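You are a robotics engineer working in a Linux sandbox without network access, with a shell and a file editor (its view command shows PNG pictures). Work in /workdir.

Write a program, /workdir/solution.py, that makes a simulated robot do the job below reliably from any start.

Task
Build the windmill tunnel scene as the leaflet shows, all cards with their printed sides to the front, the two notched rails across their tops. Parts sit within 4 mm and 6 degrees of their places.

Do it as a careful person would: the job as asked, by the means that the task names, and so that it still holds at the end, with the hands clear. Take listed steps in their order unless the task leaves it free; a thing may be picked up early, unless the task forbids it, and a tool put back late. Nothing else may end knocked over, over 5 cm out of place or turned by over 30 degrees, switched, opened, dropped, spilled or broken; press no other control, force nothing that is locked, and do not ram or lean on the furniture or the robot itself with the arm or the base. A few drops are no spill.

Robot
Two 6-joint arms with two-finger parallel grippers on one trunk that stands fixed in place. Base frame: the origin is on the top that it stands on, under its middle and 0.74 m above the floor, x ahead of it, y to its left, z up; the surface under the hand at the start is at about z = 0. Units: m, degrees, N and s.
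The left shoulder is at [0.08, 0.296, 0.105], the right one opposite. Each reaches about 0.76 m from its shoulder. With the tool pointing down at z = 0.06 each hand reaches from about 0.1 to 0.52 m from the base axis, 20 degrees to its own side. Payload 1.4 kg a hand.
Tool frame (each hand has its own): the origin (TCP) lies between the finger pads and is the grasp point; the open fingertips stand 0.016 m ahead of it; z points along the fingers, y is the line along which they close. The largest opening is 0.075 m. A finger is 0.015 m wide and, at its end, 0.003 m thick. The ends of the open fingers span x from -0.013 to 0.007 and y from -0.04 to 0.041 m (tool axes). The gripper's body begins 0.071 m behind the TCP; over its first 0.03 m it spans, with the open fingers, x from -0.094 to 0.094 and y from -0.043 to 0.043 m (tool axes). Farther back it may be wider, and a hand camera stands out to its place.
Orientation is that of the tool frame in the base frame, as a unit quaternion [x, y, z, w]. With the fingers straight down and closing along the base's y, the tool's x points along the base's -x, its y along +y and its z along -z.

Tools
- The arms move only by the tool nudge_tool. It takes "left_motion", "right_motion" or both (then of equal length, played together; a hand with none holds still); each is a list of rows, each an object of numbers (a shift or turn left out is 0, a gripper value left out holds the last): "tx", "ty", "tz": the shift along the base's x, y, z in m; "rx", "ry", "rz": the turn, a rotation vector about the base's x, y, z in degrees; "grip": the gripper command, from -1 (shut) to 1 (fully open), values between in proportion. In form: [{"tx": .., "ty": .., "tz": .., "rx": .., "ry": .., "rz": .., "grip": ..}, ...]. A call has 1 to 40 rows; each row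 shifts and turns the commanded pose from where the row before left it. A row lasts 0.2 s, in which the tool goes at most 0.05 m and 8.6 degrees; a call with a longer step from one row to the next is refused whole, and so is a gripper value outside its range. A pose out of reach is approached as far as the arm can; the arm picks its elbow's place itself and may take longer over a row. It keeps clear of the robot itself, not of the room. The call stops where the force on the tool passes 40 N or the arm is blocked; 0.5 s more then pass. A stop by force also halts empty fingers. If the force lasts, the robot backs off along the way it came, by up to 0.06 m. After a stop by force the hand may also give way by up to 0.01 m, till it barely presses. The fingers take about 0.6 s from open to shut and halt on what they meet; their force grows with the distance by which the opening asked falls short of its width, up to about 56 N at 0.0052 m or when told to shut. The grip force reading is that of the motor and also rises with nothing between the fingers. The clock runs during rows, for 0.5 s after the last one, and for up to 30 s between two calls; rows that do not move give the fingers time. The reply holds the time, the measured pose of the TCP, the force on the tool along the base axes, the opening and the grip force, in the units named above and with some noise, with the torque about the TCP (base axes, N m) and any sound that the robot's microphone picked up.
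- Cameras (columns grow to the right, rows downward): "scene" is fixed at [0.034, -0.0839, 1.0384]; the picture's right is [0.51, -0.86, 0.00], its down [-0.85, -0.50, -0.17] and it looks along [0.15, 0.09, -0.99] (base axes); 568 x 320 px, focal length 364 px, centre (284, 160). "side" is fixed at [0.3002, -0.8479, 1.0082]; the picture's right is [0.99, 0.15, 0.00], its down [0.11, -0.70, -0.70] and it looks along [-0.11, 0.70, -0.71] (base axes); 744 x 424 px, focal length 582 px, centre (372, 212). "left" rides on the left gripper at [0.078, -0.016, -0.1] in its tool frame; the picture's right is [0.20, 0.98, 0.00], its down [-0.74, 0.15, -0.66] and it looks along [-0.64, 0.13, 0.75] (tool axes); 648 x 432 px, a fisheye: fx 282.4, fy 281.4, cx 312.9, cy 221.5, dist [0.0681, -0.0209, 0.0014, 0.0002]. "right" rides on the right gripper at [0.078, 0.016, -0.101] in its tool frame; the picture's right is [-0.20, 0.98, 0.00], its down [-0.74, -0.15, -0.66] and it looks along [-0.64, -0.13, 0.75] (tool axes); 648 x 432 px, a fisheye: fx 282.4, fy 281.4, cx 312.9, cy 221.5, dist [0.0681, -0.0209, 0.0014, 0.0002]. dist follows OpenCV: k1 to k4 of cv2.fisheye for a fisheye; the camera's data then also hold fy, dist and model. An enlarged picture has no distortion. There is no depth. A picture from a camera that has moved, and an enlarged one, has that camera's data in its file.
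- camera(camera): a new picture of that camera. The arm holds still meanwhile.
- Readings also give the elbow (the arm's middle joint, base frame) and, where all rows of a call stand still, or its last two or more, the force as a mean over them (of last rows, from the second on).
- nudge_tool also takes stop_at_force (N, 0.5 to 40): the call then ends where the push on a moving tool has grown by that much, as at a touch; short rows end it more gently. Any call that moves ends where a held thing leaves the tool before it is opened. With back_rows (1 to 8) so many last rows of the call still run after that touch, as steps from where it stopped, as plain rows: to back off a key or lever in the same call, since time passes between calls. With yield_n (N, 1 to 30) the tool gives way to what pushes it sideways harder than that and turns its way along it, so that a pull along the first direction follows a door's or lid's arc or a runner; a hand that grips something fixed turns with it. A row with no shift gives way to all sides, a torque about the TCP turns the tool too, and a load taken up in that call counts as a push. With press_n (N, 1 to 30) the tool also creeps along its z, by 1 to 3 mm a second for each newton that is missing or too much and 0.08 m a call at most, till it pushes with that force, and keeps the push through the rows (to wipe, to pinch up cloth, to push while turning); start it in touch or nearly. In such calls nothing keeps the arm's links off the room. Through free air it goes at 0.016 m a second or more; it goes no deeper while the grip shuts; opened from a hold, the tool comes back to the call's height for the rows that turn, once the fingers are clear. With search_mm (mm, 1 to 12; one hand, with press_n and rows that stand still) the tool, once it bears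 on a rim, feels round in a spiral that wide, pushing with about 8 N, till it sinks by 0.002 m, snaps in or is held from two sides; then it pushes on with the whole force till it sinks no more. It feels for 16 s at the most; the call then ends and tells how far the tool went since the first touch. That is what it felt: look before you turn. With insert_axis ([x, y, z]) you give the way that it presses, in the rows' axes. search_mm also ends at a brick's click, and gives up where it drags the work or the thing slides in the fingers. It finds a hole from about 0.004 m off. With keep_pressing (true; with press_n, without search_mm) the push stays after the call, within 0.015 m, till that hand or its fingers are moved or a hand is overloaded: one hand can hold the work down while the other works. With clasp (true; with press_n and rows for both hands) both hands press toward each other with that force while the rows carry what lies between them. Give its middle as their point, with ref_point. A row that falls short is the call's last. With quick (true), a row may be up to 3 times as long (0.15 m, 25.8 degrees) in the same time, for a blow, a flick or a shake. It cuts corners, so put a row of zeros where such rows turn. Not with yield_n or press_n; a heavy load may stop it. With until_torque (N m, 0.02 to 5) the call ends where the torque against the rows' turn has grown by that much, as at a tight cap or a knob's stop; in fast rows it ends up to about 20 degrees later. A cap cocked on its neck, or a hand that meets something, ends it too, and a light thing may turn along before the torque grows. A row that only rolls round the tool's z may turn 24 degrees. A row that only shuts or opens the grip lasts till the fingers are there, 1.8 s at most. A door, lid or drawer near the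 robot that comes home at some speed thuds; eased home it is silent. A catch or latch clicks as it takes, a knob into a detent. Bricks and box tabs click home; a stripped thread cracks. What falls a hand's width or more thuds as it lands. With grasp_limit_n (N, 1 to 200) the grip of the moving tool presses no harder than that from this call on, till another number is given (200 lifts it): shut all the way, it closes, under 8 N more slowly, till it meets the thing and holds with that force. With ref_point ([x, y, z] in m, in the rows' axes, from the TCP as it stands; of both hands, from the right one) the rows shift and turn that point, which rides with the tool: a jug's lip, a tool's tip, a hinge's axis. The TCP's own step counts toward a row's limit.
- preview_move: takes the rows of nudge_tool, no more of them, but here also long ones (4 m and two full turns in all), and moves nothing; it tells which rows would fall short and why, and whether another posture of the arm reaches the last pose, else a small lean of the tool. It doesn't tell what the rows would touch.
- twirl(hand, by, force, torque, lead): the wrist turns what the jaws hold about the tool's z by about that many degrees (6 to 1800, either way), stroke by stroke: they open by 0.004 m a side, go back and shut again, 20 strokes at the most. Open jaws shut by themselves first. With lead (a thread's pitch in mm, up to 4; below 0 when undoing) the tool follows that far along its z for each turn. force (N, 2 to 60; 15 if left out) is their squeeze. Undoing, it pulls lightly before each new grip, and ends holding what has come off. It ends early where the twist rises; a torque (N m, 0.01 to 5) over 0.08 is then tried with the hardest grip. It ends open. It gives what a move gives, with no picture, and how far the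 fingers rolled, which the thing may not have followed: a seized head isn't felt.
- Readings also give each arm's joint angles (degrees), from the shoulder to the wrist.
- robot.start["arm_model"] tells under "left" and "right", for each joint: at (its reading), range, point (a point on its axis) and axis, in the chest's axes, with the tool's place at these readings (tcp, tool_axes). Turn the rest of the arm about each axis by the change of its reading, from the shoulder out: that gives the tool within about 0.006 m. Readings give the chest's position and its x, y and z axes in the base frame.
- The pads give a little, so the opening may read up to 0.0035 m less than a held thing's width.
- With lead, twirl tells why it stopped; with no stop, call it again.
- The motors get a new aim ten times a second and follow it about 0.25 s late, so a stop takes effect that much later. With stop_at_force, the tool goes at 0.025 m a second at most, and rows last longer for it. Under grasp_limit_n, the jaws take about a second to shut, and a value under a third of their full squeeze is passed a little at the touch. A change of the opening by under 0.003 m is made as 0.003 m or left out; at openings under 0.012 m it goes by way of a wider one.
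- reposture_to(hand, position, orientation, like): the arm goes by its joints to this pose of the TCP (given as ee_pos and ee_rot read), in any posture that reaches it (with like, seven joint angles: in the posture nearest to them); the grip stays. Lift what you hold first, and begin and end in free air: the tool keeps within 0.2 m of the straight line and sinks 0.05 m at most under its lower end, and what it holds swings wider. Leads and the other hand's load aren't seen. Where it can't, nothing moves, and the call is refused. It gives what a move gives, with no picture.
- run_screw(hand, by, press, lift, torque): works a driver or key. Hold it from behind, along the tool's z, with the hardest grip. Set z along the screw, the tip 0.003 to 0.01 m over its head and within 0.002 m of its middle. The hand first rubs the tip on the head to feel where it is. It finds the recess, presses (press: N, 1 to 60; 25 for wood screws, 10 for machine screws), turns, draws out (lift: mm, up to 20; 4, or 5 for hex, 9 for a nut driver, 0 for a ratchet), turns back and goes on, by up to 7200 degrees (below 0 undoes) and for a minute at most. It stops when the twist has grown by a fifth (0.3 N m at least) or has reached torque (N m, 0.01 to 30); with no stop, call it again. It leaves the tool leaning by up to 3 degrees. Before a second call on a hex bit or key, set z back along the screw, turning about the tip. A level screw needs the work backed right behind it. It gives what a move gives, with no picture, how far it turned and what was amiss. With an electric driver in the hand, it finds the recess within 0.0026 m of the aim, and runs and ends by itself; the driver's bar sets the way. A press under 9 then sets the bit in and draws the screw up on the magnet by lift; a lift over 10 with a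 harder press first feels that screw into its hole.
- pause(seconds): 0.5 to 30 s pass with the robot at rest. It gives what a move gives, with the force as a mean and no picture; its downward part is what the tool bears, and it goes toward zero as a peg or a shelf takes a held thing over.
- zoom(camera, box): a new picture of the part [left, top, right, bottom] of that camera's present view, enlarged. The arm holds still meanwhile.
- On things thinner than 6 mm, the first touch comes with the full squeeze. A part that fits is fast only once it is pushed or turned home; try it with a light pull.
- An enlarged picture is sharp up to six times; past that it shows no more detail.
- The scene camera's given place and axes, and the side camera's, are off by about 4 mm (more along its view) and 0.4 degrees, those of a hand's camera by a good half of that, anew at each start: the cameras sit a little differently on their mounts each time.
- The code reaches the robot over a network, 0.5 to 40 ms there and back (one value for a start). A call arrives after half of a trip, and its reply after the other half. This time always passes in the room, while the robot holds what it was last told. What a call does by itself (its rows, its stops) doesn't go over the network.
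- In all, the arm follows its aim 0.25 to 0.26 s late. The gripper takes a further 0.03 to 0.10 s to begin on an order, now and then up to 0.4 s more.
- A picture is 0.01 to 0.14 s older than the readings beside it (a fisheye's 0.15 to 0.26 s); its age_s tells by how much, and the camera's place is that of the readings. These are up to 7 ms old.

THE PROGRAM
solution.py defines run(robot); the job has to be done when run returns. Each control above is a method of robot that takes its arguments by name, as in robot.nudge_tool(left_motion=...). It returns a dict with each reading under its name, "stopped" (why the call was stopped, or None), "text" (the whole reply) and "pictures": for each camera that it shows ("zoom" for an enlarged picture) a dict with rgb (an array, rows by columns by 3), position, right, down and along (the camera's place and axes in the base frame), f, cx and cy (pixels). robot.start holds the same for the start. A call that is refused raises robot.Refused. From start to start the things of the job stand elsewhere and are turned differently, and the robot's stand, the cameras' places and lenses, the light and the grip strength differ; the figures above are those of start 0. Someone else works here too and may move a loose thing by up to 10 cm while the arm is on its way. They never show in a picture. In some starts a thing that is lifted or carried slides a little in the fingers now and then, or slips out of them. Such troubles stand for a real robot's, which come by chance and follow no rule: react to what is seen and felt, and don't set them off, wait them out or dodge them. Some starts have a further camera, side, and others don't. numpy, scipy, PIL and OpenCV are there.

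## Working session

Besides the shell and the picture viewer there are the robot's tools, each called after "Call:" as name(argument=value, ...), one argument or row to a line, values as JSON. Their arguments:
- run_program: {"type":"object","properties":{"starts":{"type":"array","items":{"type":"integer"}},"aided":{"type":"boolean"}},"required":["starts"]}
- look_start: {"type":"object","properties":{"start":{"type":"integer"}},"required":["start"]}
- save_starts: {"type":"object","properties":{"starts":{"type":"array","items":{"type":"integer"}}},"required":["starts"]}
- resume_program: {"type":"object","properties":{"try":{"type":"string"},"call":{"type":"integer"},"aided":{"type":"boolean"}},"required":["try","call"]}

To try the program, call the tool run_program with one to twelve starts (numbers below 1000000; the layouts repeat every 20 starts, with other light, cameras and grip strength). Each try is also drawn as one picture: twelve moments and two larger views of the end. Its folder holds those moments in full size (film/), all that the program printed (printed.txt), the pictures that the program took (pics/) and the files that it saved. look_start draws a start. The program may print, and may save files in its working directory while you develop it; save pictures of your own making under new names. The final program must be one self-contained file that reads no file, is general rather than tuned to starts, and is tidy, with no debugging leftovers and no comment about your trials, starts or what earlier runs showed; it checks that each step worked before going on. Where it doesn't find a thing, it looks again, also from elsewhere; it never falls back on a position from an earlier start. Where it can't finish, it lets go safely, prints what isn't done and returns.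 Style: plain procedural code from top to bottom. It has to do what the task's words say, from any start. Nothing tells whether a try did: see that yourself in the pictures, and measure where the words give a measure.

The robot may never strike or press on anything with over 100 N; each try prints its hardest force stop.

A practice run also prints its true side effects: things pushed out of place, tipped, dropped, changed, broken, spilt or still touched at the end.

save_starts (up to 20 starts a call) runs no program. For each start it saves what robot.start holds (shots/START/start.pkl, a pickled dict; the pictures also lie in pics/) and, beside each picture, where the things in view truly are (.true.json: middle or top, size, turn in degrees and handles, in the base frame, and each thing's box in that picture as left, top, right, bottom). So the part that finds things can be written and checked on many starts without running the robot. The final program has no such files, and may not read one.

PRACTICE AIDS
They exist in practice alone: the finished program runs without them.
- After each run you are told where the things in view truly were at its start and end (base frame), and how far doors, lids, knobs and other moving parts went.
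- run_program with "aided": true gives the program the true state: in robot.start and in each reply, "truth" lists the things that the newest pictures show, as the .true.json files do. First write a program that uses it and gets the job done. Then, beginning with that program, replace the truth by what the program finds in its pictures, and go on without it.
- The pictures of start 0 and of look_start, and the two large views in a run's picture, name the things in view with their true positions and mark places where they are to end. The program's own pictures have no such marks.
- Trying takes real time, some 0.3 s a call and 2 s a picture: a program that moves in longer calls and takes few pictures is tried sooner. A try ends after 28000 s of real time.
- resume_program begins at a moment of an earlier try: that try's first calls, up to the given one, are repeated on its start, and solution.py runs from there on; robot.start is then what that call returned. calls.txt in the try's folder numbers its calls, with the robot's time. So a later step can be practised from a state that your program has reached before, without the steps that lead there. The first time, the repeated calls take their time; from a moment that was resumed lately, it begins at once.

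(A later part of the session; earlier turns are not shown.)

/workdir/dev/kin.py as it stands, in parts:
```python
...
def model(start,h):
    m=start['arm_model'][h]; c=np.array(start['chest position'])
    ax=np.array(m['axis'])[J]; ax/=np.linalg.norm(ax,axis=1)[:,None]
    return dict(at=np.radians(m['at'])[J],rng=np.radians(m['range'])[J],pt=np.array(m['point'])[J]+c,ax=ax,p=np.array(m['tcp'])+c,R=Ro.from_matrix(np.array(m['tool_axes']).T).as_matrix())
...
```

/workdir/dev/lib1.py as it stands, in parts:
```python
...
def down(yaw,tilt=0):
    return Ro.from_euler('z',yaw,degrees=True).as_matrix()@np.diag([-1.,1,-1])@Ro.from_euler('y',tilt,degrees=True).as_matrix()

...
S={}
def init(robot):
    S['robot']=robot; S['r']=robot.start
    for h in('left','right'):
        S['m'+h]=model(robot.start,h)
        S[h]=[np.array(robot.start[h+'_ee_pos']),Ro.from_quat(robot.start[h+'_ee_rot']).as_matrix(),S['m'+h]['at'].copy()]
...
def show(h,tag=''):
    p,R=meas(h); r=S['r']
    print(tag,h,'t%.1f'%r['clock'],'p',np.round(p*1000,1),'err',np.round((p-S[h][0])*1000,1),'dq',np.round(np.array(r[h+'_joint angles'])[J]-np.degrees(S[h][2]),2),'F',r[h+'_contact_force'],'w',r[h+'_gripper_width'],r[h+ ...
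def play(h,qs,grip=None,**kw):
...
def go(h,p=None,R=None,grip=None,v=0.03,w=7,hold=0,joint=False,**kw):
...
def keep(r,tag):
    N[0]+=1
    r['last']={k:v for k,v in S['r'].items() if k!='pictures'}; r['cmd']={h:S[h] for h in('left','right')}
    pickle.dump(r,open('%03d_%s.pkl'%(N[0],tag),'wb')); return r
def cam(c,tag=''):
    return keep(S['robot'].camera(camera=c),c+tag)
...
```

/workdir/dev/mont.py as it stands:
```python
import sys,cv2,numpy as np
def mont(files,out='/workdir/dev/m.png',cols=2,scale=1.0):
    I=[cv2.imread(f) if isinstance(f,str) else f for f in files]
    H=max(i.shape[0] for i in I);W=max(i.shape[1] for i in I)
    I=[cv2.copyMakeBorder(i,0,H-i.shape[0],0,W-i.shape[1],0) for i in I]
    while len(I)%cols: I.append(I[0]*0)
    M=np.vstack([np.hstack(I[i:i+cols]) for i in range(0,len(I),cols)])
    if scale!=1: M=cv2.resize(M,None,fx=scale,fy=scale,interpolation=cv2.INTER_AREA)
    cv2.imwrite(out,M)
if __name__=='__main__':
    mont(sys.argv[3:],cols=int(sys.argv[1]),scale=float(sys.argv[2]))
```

```bash
cd /workdir/runs/005_start2; head -16 printed.txt | cut -c1-200; ls *.pkl | tr '\n' ' '; ls pics/*.png | tr '\n' ' '; f=(pics/*zoom.png); python3 ../../dev/mont.py 3 1 ${f[8]} ${f[9]} ${f[10]} ${f[11]} ${f[12]} ${f[0]} ${f[1]} ${f[2]} ${f[3]}
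```

```text
 right t2.4 p [ 362.2 -328.   249.7] err [ 2.2  2.  -0.3] dq [ 0.47  0.55 -0.53  0.17  0.35  0.8 ] F [2.5, 1.1, 3.0] w 0.075 0.0  
 left t4.7 p [340.1 298.7 250.2] err [ 0.1 -1.3  0.2] dq [ 0.12  0.41 -0.59  0.5  -0.19  0.22] F [2.5, 0.5, 2.9] w 0.075 0.1  
 right t8.7 p [382.2 -29.2 417.3] err [ 2.2  0.8 -2.7] dq [-0.17  0.62 -0.61  0.79 -0.27 -0.  ] F [2.2, 0.7, 0.3] w 0.075 0.2  
 right t10.6 p [382.3 -28.9 418.6] err [ 2.3  1.1 -1.4] dq [-0.17  0.62 -0.51  0.39 -0.27 -0.1 ] F [1.6, -0.6, -0.1] w 0.0 40.8  
 right t13.7 p [381.7 -27.6 418.4] err [ 1.7  2.4 -1.6] dq [ 0.43  0.57 -0.76  0.99  0.73 -0.6 ] F [1.3, 2.2, 2.2] w 0.0 41.1  
 right t16.9 p [379.5 -30.2 418.6] err [-0.5 -0.2 -1.4] dq [ 0.13 -0.28  0.59 -0.41  0.23  0.2 ] F [-0.2, -2.2, -1.6] w 0.075 0.1  
 right t20.0 p [ 251.2 -199.4  297.2] err [ 1.2  0.6 -2.8] dq [-0.64 -0.08  0.64 -0.65 -0.74 -0.76] F [1.4, -0.1, 0.9] w 0.075 0.0  
 right t21.7 p [ 259.8 -123.   152.7] err [-0.2 -3.   2.7] dq [-0.43 -0.61 -0.18  0.53 -0.1  -0.54] F [0.2, 0.3, 1.2] w 0.075 0.1  
 left t23.2 p [291.1 279.  132.2] err [ 1.1 -1.   2.2] dq [ 0.17  0.4  -0.75  0.44 -0.14 -0.15] F [2.1, 0.5, 3.5] w 0.075 0.1  
 left t24.4 p [287.2 280.1 199. ] err [-2.8  0.1 -1. ] dq [ 0.3  -0.61  0.6   0.13  0.39  0.42] F [-2.2, 0.6, -4.3] w 0.075 0.1  
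 left t25.9 p [202.5 299.6 122.3] err [ 2.5 -0.4  2.3] dq [ 0.53  0.5  -0.86  0.27  0.5   0.83] F [2.8, -1.5, 1.3] w 0.075 0.1  
 left t27.0 p [178.5 300.5  76.2] err [ 8.5  0.5 16.2] dq [ 1.18  1.73 -4.71  3.09  0.4  -1.71] F [1.9, 0.2, 1.7] w 0.075 0.0  CLIP
 left t28.4 p [205.5 300.3 164.5] err [ 5.5  0.3 14.5] dq [ 0.53  1.64 -4.46  2.72  0.1  -1.27] F [-1.9, 1.1, -2.0] w 0.075 0.1  
 left t31.5 p [354.5 103.2 138. ] err [ 4.5  3.2 18. ] dq [-0.65  0.26 -4.5   4.05 -0.   -2.55] F [-4.5, 4.0, -2.8] w 0.075 0.1  
0 0.4 [-0.35  0.46 -4.9   4.15 -0.   -2.75] [-2.0, 2.9, -1.0]
0 0.8 [ 0.05  0.56 -5.    4.15 -0.1  -2.85] [-1.7, 1.6, -1.0]
001_zscenebase.pkl 002_zscenebase.pkl 003_zscenebase.pkl 004_zscenerack.pkl 005_zsiderack.pkl 006_zsiderack.pkl 007_zsiderail.pkl 008_zsidetea.pkl 009_zscenegopen.pkl 010_zscenegshut.pkl 011_zscenegshut.pkl 012_zscenegshut90.pkl 013_zscenegshut.pkl 014_right.pkl 015_zright.pkl 016_left.pkl 017_zleft.pkl 018_left.pkl 019_left.pkl 020_zleft.pkl 021_left.pkl 022_zleft.pkl pics/000_left.png pics/000_right.png pics/000_scene.png pics/000_side.png pics/003_zoom.png pics/004_zoom.png pics/005_zoom.png pics/006_zoom.png pics/007_zoom.png pics/008_zoom.png pics/009_zoom.png pics/010_zoom.png pics/013_zoom.png pics/015_zoom.png pics/016_zoom.png pics/019_zoom.png pics/020_zoom.png pics/025_right.png pics/026_zoom.png pics/028_left.png pics/029_zoom.png pics/033_left.png pics/035_left.png pics/036_zoom.png pics/040_left.png pics/041_zoom.png 
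```

View /workdir/dev/m.png

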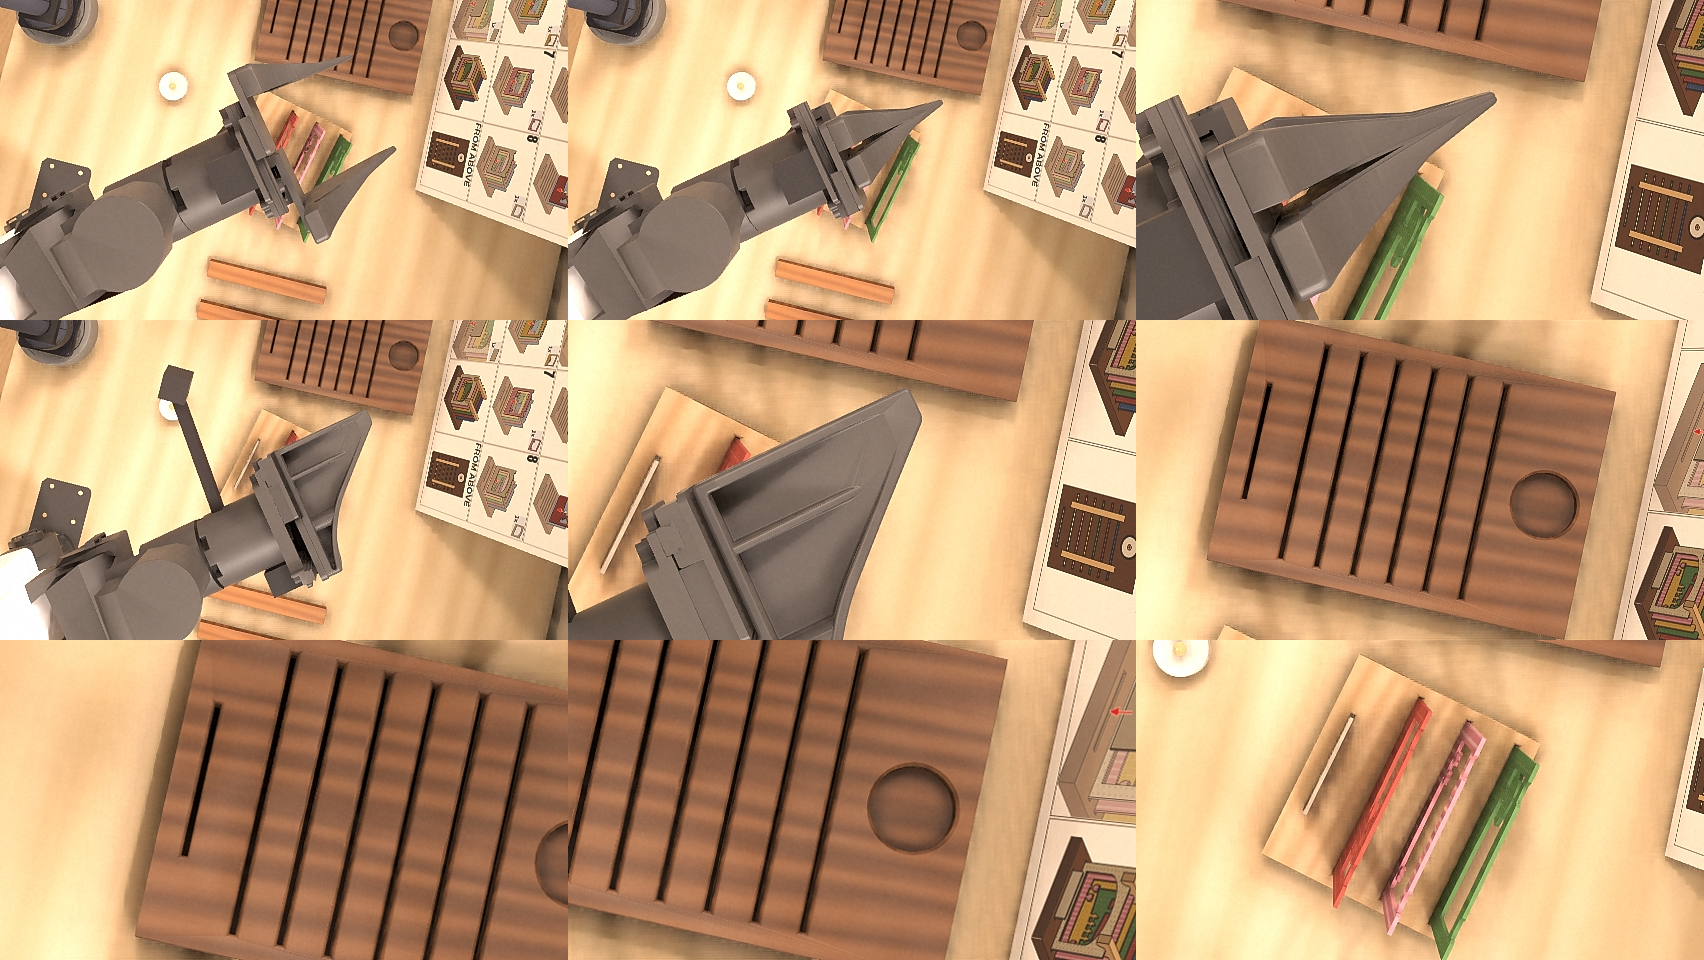

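```bash
cd /workdir/dev; cat > vis.py <<'E'
import numpy as np,cv2,pickle
from kin import *
def pic(f):
    r=pickle.load(open(f,'rb')); return r,list(r['pictures'].values())[0]
def camT(p):
    return np.array(p['position']),Ro.from_matrix(np.array([p['right'],p['down'],p['along']]).T).as_matrix()
def projc(p,C):
    if p.get('model')=='fisheye':
        r=np.hypot(C[...,0],C[...,1])+1e-12;th=np.arctan2(r,C[...,2]);k=p['dist'];t2=th*th
        s=th*(1+t2*(k[0]+t2*(k[1]+t2*(k[2]+t2*k[3]))))/r
        return np.stack([p['cx']+p['f']*C[...,0]*s,p['cy']+p['fy']*C[...,1]*s],-1)
    return np.stack([p['cx']+p['f']*C[...,0]/C[...,2],p['cy']+p.get('fy',p['f'])*C[...,1]/C[...,2]],-1)
def proj(p,X,T=None):
    t,R=T or camT(p); return projc(p,(X-t)@R)
def rect(p,o,a,b,ra,rb,s=4,T=None,grid=10,gain=1.0):
    """plane o+u a+v b, u,v in mm; v up"""
    u=np.arange(ra[0]*s,ra[1]*s+1)/s;v=np.arange(rb[1]*s,rb[0]*s-1,-1)/s
    X=o+u[None,:,None]*1e-3*np.array(a)+v[:,None,None]*1e-3*np.array(b)
    U=proj(p,X,T).astype(np.float32)-0.5
    im=cv2.remap(np.ascontiguousarray(p['rgb'][...,::-1]),U[...,0],U[...,1],cv2.INTER_CUBIC)
    im=np.clip(im*gain,0,255).astype(np.uint8)
    if grid:
        ov=im.copy()
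        for x in range(int(np.ceil(ra[0]/grid))*grid,ra[1]+1,grid):
            c=int((x-ra[0])*s);cv2.line(ov,(c,0),(c,9999),(255,255,0),1)
        for y in range(int(np.ceil(rb[0]/grid))*grid,rb[1]+1,grid):
            c=int((rb[1]-y)*s);cv2.line(ov,(0,c),(9999,c),(255,255,0),1)
        im=cv2.addWeighted(im,.7,ov,.3,0)
        for x in range(int(np.ceil(ra[0]/grid/2))*grid*2,ra[1]+1,grid*2): cv2.putText(im,str(x),(int((x-ra[0])*s)-8,12),0,.4,(255,0,0),1)
        for y in range(int(np.ceil(rb[0]/grid/2))*grid*2,rb[1]+1,grid*2): cv2.putText(im,str(y),(0,int((rb[1]-y)*s)+4),0,.4,(255,0,0),1)
    return im
E
python3 - <<'E'
from vis import *
from mont import mont
D='../runs/005_start2/'
out=[]
for f,ax in (('009_zscenegopen',1),('010_zscenegshut',1),('012_zscenegshut90',0)):
    r,p=pic(D+f+'.pkl');l=r['last'];R=Ro.from_quat(l['right_ee_rot']).as_matrix();t=np.array(l['right_ee_pos'])
    print(R[:,0],R[:,1])
    o=t.copy()
    if ax==1: o=t-0.03*R[:,0]
    out.append(rect(p,o,R[:,2],R[:,ax],(-230,30),(-110,110),s=2.3))
r,p=pic(D+'011_zscenegshut.pkl');l=r['last'];R=Ro.from_quat(l['right_ee_rot']).as_matrix();t=np.array(l['right_ee_pos'])
out.append(rect(p,t-0.03*R[:,0],R[:,2],R[:,1],(-90,30),(-50,50),s=5))
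mont(out,cols=2)
E
```

```text
[-0.010514   -0.00833558 -0.99990998] [-6.42055991e-01  7.66657665e-01  3.60068413e-04]
[-0.00519713 -0.0064034  -0.99996599] [-0.64206197  0.76665113 -0.00157234]
[-0.64019138  0.76816089 -0.00915703] [0.00403581 0.0152827  0.99987507]
```

View /workdir/dev/m.png

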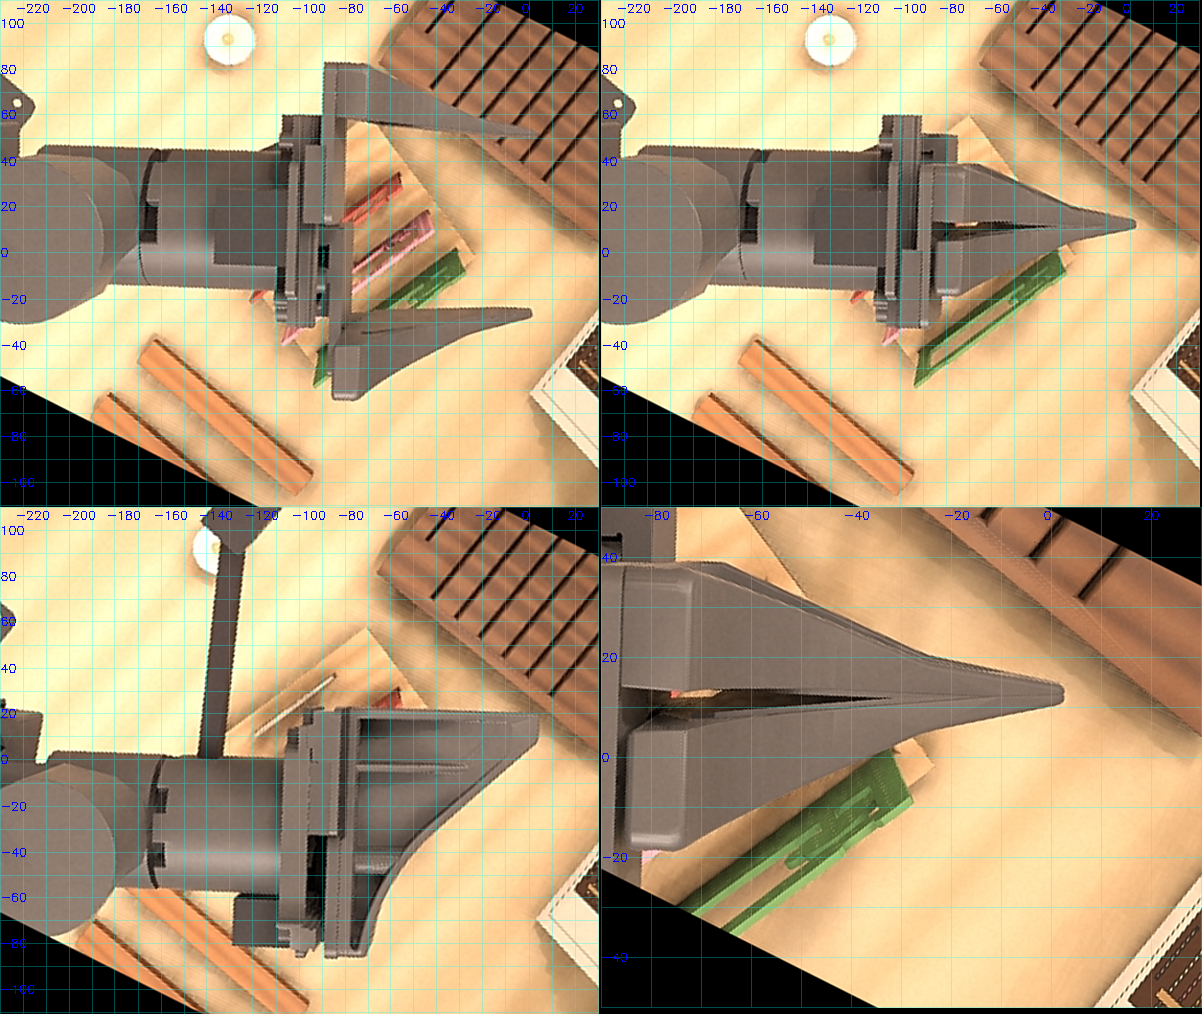

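```bash
cd /workdir
cd runs/005_start2/pics; python3 ../../../dev/mont.py 2 1 007_zoom.png 008_zoom.png 009_zoom.png 010_zoom.png; cp ../../../dev/m.png ../../../dev/m1.png;  python3 ../../../dev/mont.py 3 0.9 026_zoom.png 029_zoom.png 036_zoom.png 025_right.png 028_left.png 035_left.png
```

```text
(no output)
```

View /workdir/dev/m1.png

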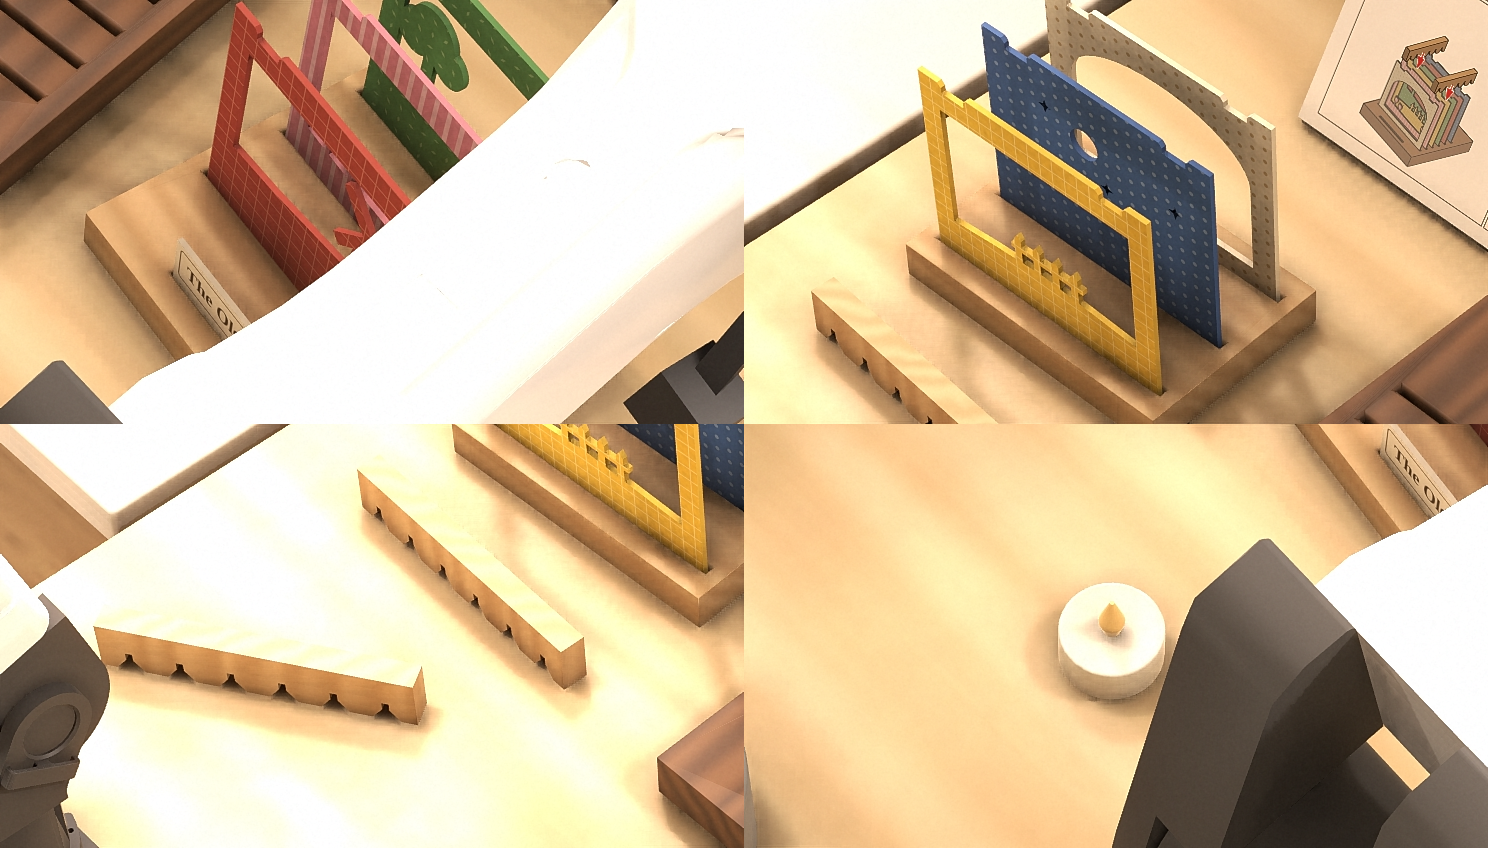

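View /workdir/dev/m.png

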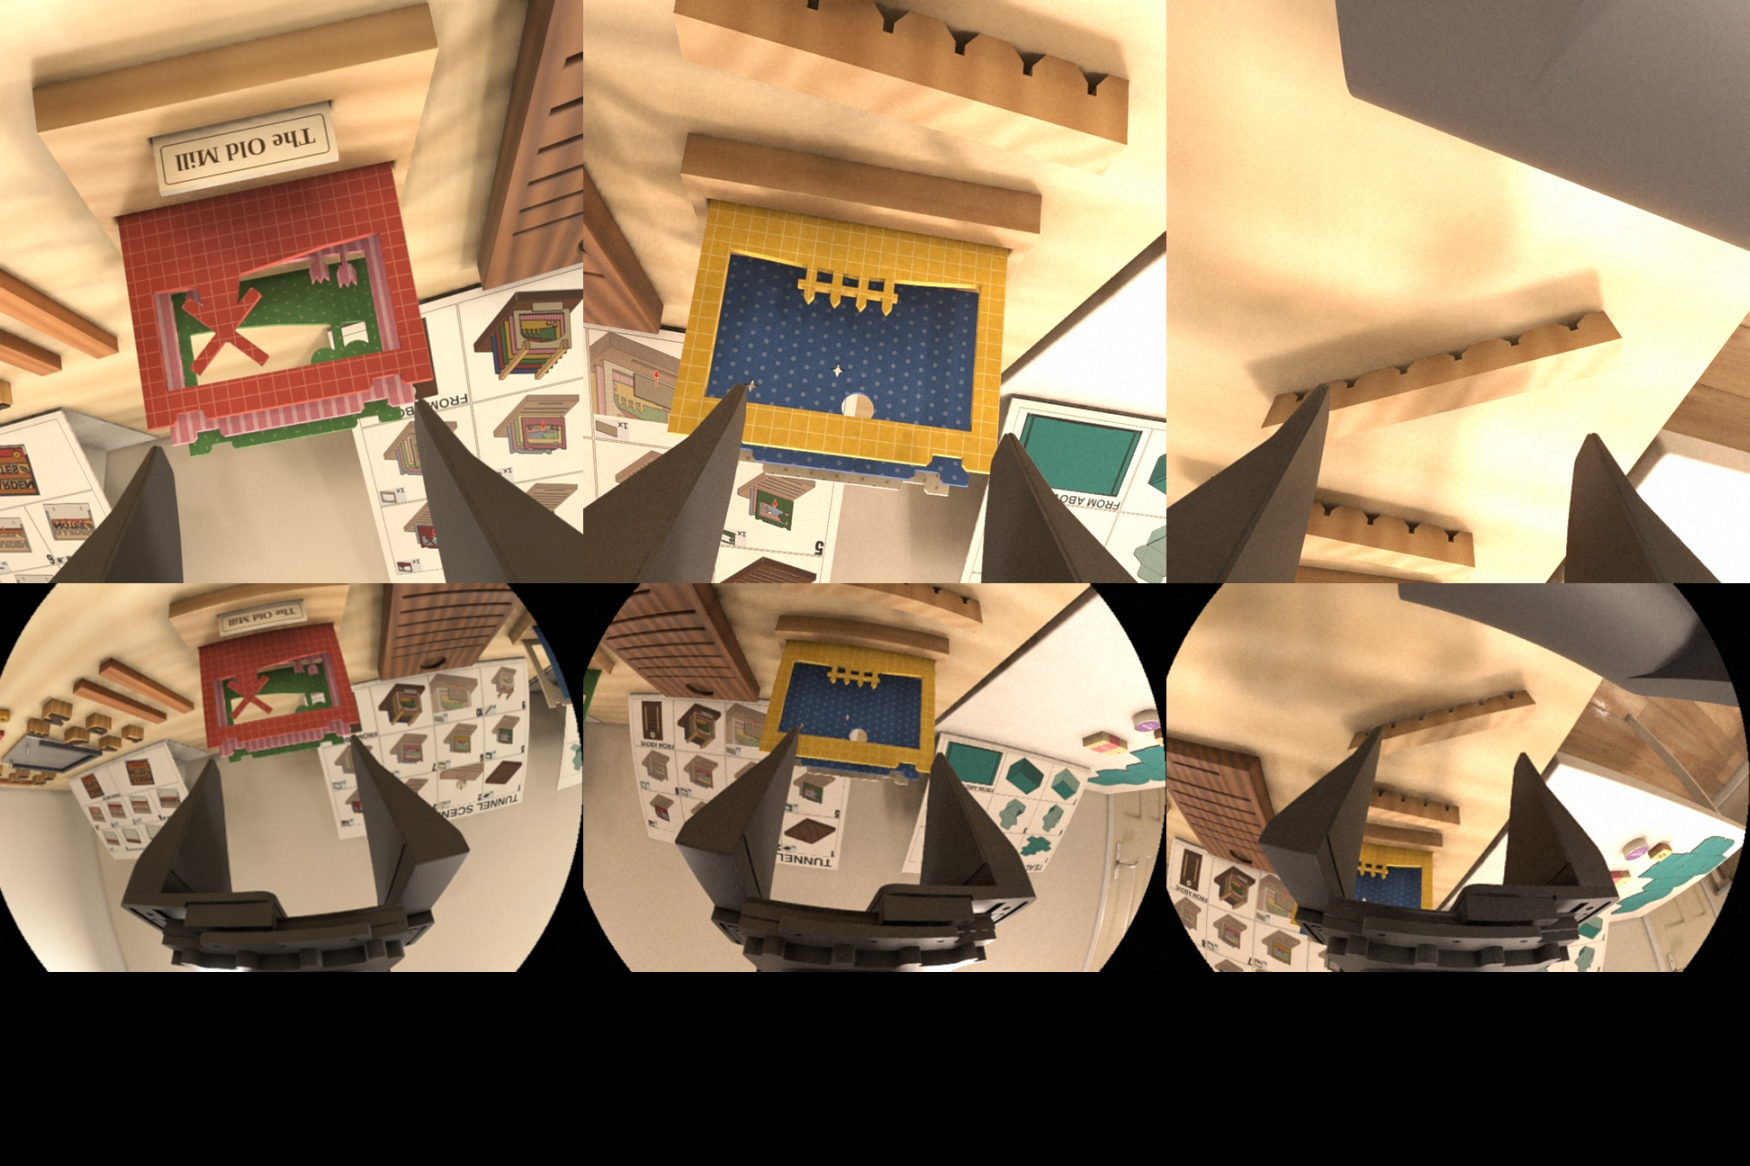

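```bash
cd /workdir/dev; python3 - <<'E'
from vis import *
from mont import mont
D='../runs/005_start2/'
def homog(p,uv,xy,ra,rb,s,gain=1):
    uv=np.array(uv,np.float32)-0.0;xy=np.array(xy,float)
    dst=np.c_[(xy[:,0]-ra[0])*s,(rb[1]-xy[:,1])*s].astype(np.float32)
    H,_=cv2.findHomography(uv,dst)
    im=cv2.warpPerspective(np.ascontiguousarray(p['rgb'][...,::-1]),H,(int((ra[1]-ra[0])*s),int((rb[1]-rb[0])*s)),flags=cv2.INTER_CUBIC)
    return im
r,p=pic(D+'001_zscenebase.pkl')
a=np.radians(1.0)
ex=np.array([np.cos(a),np.sin(a),0]);ey=np.array([-np.sin(a),np.cos(a),0])
A=rect(p,np.array([0.382,0.072,0.024]),ex,ey,(-125,125),(-95,95),s=4)
r,p=pic(D+'004_zscenerack.pkl');a=np.radians(-13)
ex=np.array([np.cos(a),np.sin(a),0]);ey=np.array([-np.sin(a),np.cos(a),0])
B=rect(p,np.array([0.344,-0.128,0.019]),ex,ey,(-85,85),(-95,95),s=4)
r,p=pic(D+'006_zsiderack.pkl');a=np.radians(3)
ey=np.array([np.sin(a),-np.cos(a),0])
C=rect(p,np.array([0.3485,0.273,0.063]),ey,[-0.035,0,1],(-85,85),(-75,75),s=4)
r,p=pic(D+'007_zsiderail.pkl');a=np.radians(32)
ey=np.array([np.sin(a),-np.cos(a),0]);ex=np.array([np.cos(a),np.sin(a),0])
E=rect(p,np.array([0.194,0.3,0.0])-0.006*ex,ey,[0,0,1],(-82,82),(-20,45),s=6)
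top=np.hstack([A,B]);bot=np.hstack([cv2.copyMakeBorder(E,0,C.shape[0]-E.shape[0],0,A.shape[1]-E.shape[1],0),C])
cv2.imwrite('m.png',np.vstack([top,bot]))
E
```

```text
(no output)
```

View /workdir/dev/m.png

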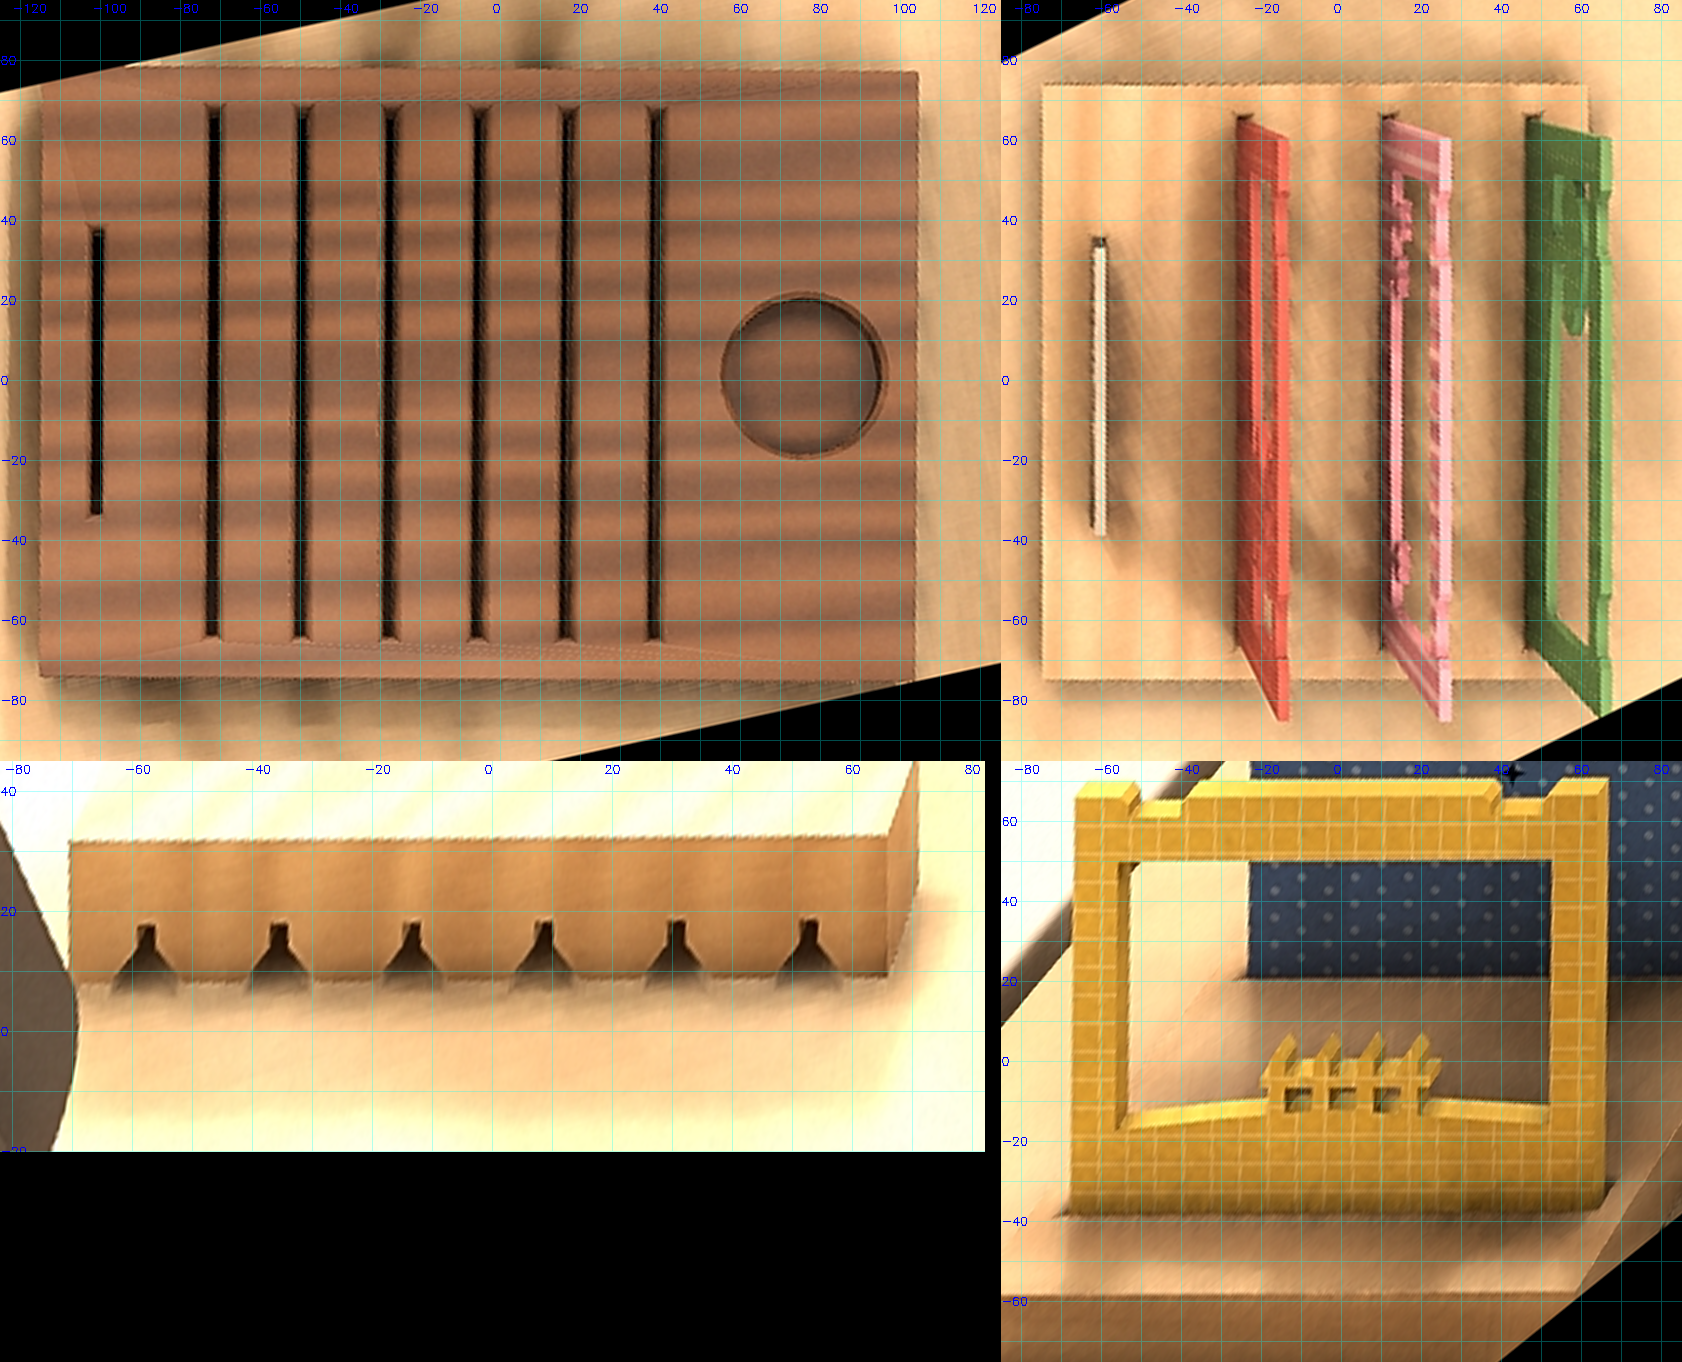

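```bash
cd /workdir
cat dev/lib1.py > solution.py; cat >> solution.py <<'E'
def run(robot):
    init(robot)
    go('left',[0.34,0.3,0.22],down(0,-25),joint=True);show('left')
    go('left',[0.35,0.1,0.12],down(-90,0),joint=True);show('left')
    q0=S['left'][2].copy()
    for i in range(4):
        play('left',[q0]);show('left','still')
    for i in range(3):
        S['r']=robot.pause(seconds=1);show('left','pause')
    for i in range(5):
        play('left',[q0+np.radians(2)]*2+[q0]*2);show('left','rep+')
    for i in range(5):
        play('left',[q0+np.radians(2)*a for a in (1,1,.8,.6,.4,.2,0,0)]);show('left','slow+')
    for i in range(5):
        play('left',[q0-np.radians(2)*a for a in (1,1,.8,.6,.4,.2,0,0)]);show('left','slow-')
    for i in range(4):
        play('left',[q0+np.radians(a*s) for a,s in zip(np.repeat(np.linspace(1.5,0.1,12),2),[1,1,-1,-1]*6)]+[q0]*2);show('left','dither')
    for j in range(6):
        o=[]
        for a in (1,2,3,4,3,2,1,0,-1,-2,-3,-4,-3,-2,-1,0):
            q=q0.copy();q[j]+=np.radians(a*0.4)
            r=play('left',[q,q]);o.append(np.array(r['left_joint angles'])[J]-np.degrees(q0))
        print(j,np.round(np.array(o)[:,j],1),'others std',np.round(np.std(o,0),2))
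    for k,(p,R) in enumerate([([0.35,0.1,0.12],down(-90,0)),([0.38,0.08,0.12],down(-90,0)),([0.33,0.06,0.13],down(-90,-20)),([0.38,0.1,0.15],down(-90,-40)),([0.3,0.1,0.14],down(-50,0)),([0.36,0.07,0.14],down(-20,-10))]):
        go('left',p,R);show('left');cam('left')
        q=S['left'][2].copy()
        play('left',[q+np.radians(2)*a for a in (1,1,.8,.6,.4,.2,0,0)]);cam('left')
        play('left',[q-np.radians(2)*a for a in (1,1,.8,.6,.4,.2,0,0)]);cam('left')
E
```

```text
(no output)
```

Call:
run_program(
  starts=[2],
)

```text
start 2: the program crashed; ended at 41 s after 25 calls; force stops 0; side effects: none; picture: runs/006_start2/film.png
truly, at the start (base frame, m): slotted base middle [0.382, 0.072, 0.012], turned -89.0 degrees; cream arch card middle [0.422, 0.277, 0.063], turned -87.0 degrees; pink tulip card middle [0.363, -0.132, 0.063], turned -103.0 degrees; yellow fence card middle [0.35, 0.273, 0.063], turned -87.0 degrees; green tree card middle [0.398, -0.14, 0.063], turned -103.0 degrees; red windmill card middle [0.328, -0.124, 0.063], turned -103.0 degrees; blue sky card middle [0.386, 0.275, 0.063], turned -87.0 degrees; white title card middle [0.291, -0.116, 0.023], turned -103.0 degrees; battery tea light middle [0.176, -0.065, 0.018], turned -136.0 degrees; notched top rail middle [0.194, 0.3, 0.012], turned 32.0 degrees; notched top rail middle [0.288, 0.28, 0.012], turned 178.0 degrees; card rack middle [0.388, 0.275, 0.01], turned -87.0 degrees; spacing stick middle [0.36, -0.29, 0.007], turned 0.0 degrees; spacing stick middle [0.36, -0.345, 0.007], turned 0.0 degrees; letter d block middle [0.365, -0.417, 0.012], turned -90.0 degrees; letter t block middle [0.44, -0.417, 0.012], turned -90.0 degrees
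truly, at the end (base frame, m): slotted base middle [0.382, 0.072, 0.012], turned -89.0 degrees; cream arch card middle [0.422, 0.277, 0.063], turned -87.0 degrees; pink tulip card middle [0.363, -0.132, 0.063], turned -103.0 degrees; yellow fence card middle [0.35, 0.273, 0.063], turned -87.0 degrees; green tree card middle [0.398, -0.14, 0.063], turned -103.0 degrees; red windmill card middle [0.328, -0.124, 0.063], turned -103.0 degrees; blue sky card middle [0.385, 0.275, 0.063], turned -87.0 degrees; white title card middle [0.291, -0.116, 0.023], turned -103.0 degrees; battery tea light middle [0.176, -0.065, 0.018], turned -136.0 degrees; notched top rail middle [0.194, 0.3, 0.012], turned 32.0 degrees; notched top rail middle [0.288, 0.28, 0.012], turned 178.0 degrees; spacing stick middle [0.36, -0.29, 0.007], turned 0.0 degrees; spacing stick middle [0.36, -0.345, 0.007], turned 0.0 degrees; letter d block middle [0.365, -0.417, 0.012], turned -90.0 degrees; letter t block middle [0.44, -0.417, 0.012], turned -90.0 degrees; letter n block middle [0.29, -0.417, 0.012], turned -90.0 degrees
 dq [0.35 0.86 0.7  0.25 0.4  0.45] F [0.3, -1.0, -1.8] w 0.075 0.1  
rep+ left t20.2 p [348.2 102.9 114.1] err [-1.8  2.9 -5.9] dq [-0.05  0.46  0.8   0.05  0.3   0.15] F [0.2, -1.3, -1.1] w 0.075 0.0  
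slow+ left t22.3 p [348.1  99.7 115.9] err [-1.9 -0.3 -4.1] dq [ 0.25  0.66 -0.    0.35  0.2   0.25] F [2.1, -3.3, 0.8] w 0.075 0.1  
slow+ left t24.4 p [348.7 100.7 115.5] err [-1.3  0.7 -4.5] dq [0.25 0.76 0.1  0.35 0.5  0.45] F [-0.8, 0.4, -1.9] w 0.075 0.2  
slow+ left t26.5 p [348.8 100.6 114.7] err [-1.2  0.6 -5.3] dq [0.25 0.76 0.2  0.15 0.3  0.25] F [0.5, -0.7, -1.1] w 0.075 0.0  
slow+ left t28.6 p [347.3 101.3 113.7] err [-2.7  1.3 -6.3] dq [0.15 0.76 0.5  0.25 0.2  0.45] F [0.1, -0.4, -1.6] w 0.075 0.0  
slow+ left t30.8 p [348.3 100.6 114. ] err [-1.7  0.6 -6. ] dq [ 0.25  1.06 -0.    0.45  0.2   0.15] F [0.6, -0.7, -1.2] w 0.075 0.1  
slow- left t32.9 p [352.8  98.9 124.8] err [ 2.8 -1.1  4.8] dq [-0.35 -0.24 -1.    0.25 -0.6  -0.55] F [0.3, 0.4, 0.6] w 0.075 0.1  
slow- left t35.0 p [351.5  99.2 123.7] err [ 1.5 -0.8  3.7] dq [-0.25 -0.64 -0.2  -0.25 -0.5  -0.25] F [-0.8, 1.4, 0.3] w 0.075 0.0  
slow- left t37.1 p [351.2  99.4 123.8] err [ 1.2 -0.6  3.8] dq [-0.25 -0.74 -0.1  -0.25 -0.5  -0.45] F [-0.3, 0.8, 0.0] w 0.075 0.1  
slow- left t39.2 p [350.9 101.1 124.8] err [0.9 1.1 4.8] dq [-0.55 -0.94 -0.   -0.15 -0.6  -0.35] F [-0.1, 1.7, 0.8] w 0.075 0.0  
slow- left t41.3 p [352.3  99.4 124.1] err [ 2.3 -0.6  4.1] dq [-0.35 -0.64 -0.4  -0.25 -0.6  -0.55] F [0.7, -0.4, 2.1] w 0.075 0.1  
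Traceback (most recent call last):
  File "solution.py", line 102, in run
    play('left',[q0+np.radians(a*s) for a,s in zip(np.repeat(np.linspace(1.5,0.1,12),2),[1,1,-1,-1]*6)]+[q0]*2);show('left','dither')
    ~~~~^^^^^^^^^^^^^^^^^^^^^^^^^^^^^^^^^^^^^^^^^^^^^^^^^^^^^^^^^^^^^^^^^^^^^^^^^^^^^^^^^^^^^^^^^^^^^^^^^^^^^^^
  File "solution.py", line 56, in play
    S['r']=S['robot'].nudge_tool(**{h+'_motion':rows[:40]},**kw); rows=rows[40:]
           ~~~~~~~~~~~~~~~~~~~~~^^^^^^^^^^^^^^^^^^^^^^^^^^^^^^^^
Refused: row 3 steps farther than a row can; nothing moved
```

```bash
cd /workdir/runs/006*; head -8 printed.txt | cut -c1-170
```

```text
 left t1.8 p [340.4 300.2 220.9] err [0.4 0.2 0.9] dq [-0.28  0.34 -0.66  0.43 -0.39 -0.08] F [2.2, -0.2, 2.2] w 0.075 0.0  
 left t6.3 p [348.1 101.9 121.8] err [-1.9  1.9  1.8] dq [-0.15 -1.14  1.1  -0.55 -0.2   0.65] F [-2.3, 3.0, -0.2] w 0.075 0.1  
still left t7.0 p [348.  101.7 121.8] err [-2.   1.7  1.8] dq [-0.15 -1.14  1.1  -0.55 -0.2   0.65] F [-2.1, 1.4, -0.4] w 0.075 0.0  
still left t7.7 p [348.  101.7 121.8] err [-2.   1.7  1.8] dq [-0.15 -1.14  1.1  -0.55 -0.2   0.65] F [-1.2, 2.3, 0.4] w 0.075 0.0  
still left t8.4 p [348.  101.7 121.8] err [-2.   1.7  1.8] dq [-0.15 -1.14  1.1  -0.55 -0.2   0.65] F [-2.8, 1.7, -1.4] w 0.075 0.0  
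still left t9.1 p [348.  101.7 121.8] err [-2.   1.7  1.8] dq [-0.15 -1.14  1.1  -0.55 -0.2   0.65] F [-1.6, 2.5, -1.1] w 0.075 0.0  
pause left t10.6 p [348.  101.6 121.8] err [-2.   1.6  1.8] dq [-0.15 -1.14  1.1  -0.55 -0.2   0.65] F [-2.2, 1.6, -1.4] w 0.075 0.1  
pause left t12.1 p [348.  101.6 121.8] err [-2.   1.6  1.8] dq [-0.15 -1.14  1.   -0.55 -0.2   0.65] F [-1.1, 1.7, -1.2] w 0.075 0.0  
```

```bash
cd /workdir; python3 - <<'E'
s=open('solution.py').read()
i=s.index("    for i in range(4):\n        play('left',[q0]);");j=s.index("    for i in range(4):\n        play('left',[q0+np.radians(a*s)")
s=s[:i]+s[j:]
s=s.replace("np.linspace(1.5,0.1,12),2),[1,1,-1,-1]*6)]","np.linspace(1.2,0.1,12),2),[1,1,-1,-1]*6)]")
s=s.replace("def run(robot):\n    init(robot)","def run(robot):\n    init(robot)\n    np.set_printoptions(linewidth=200)")
open('solution.py','w').write(s)
E
```

```text
(no output)
```

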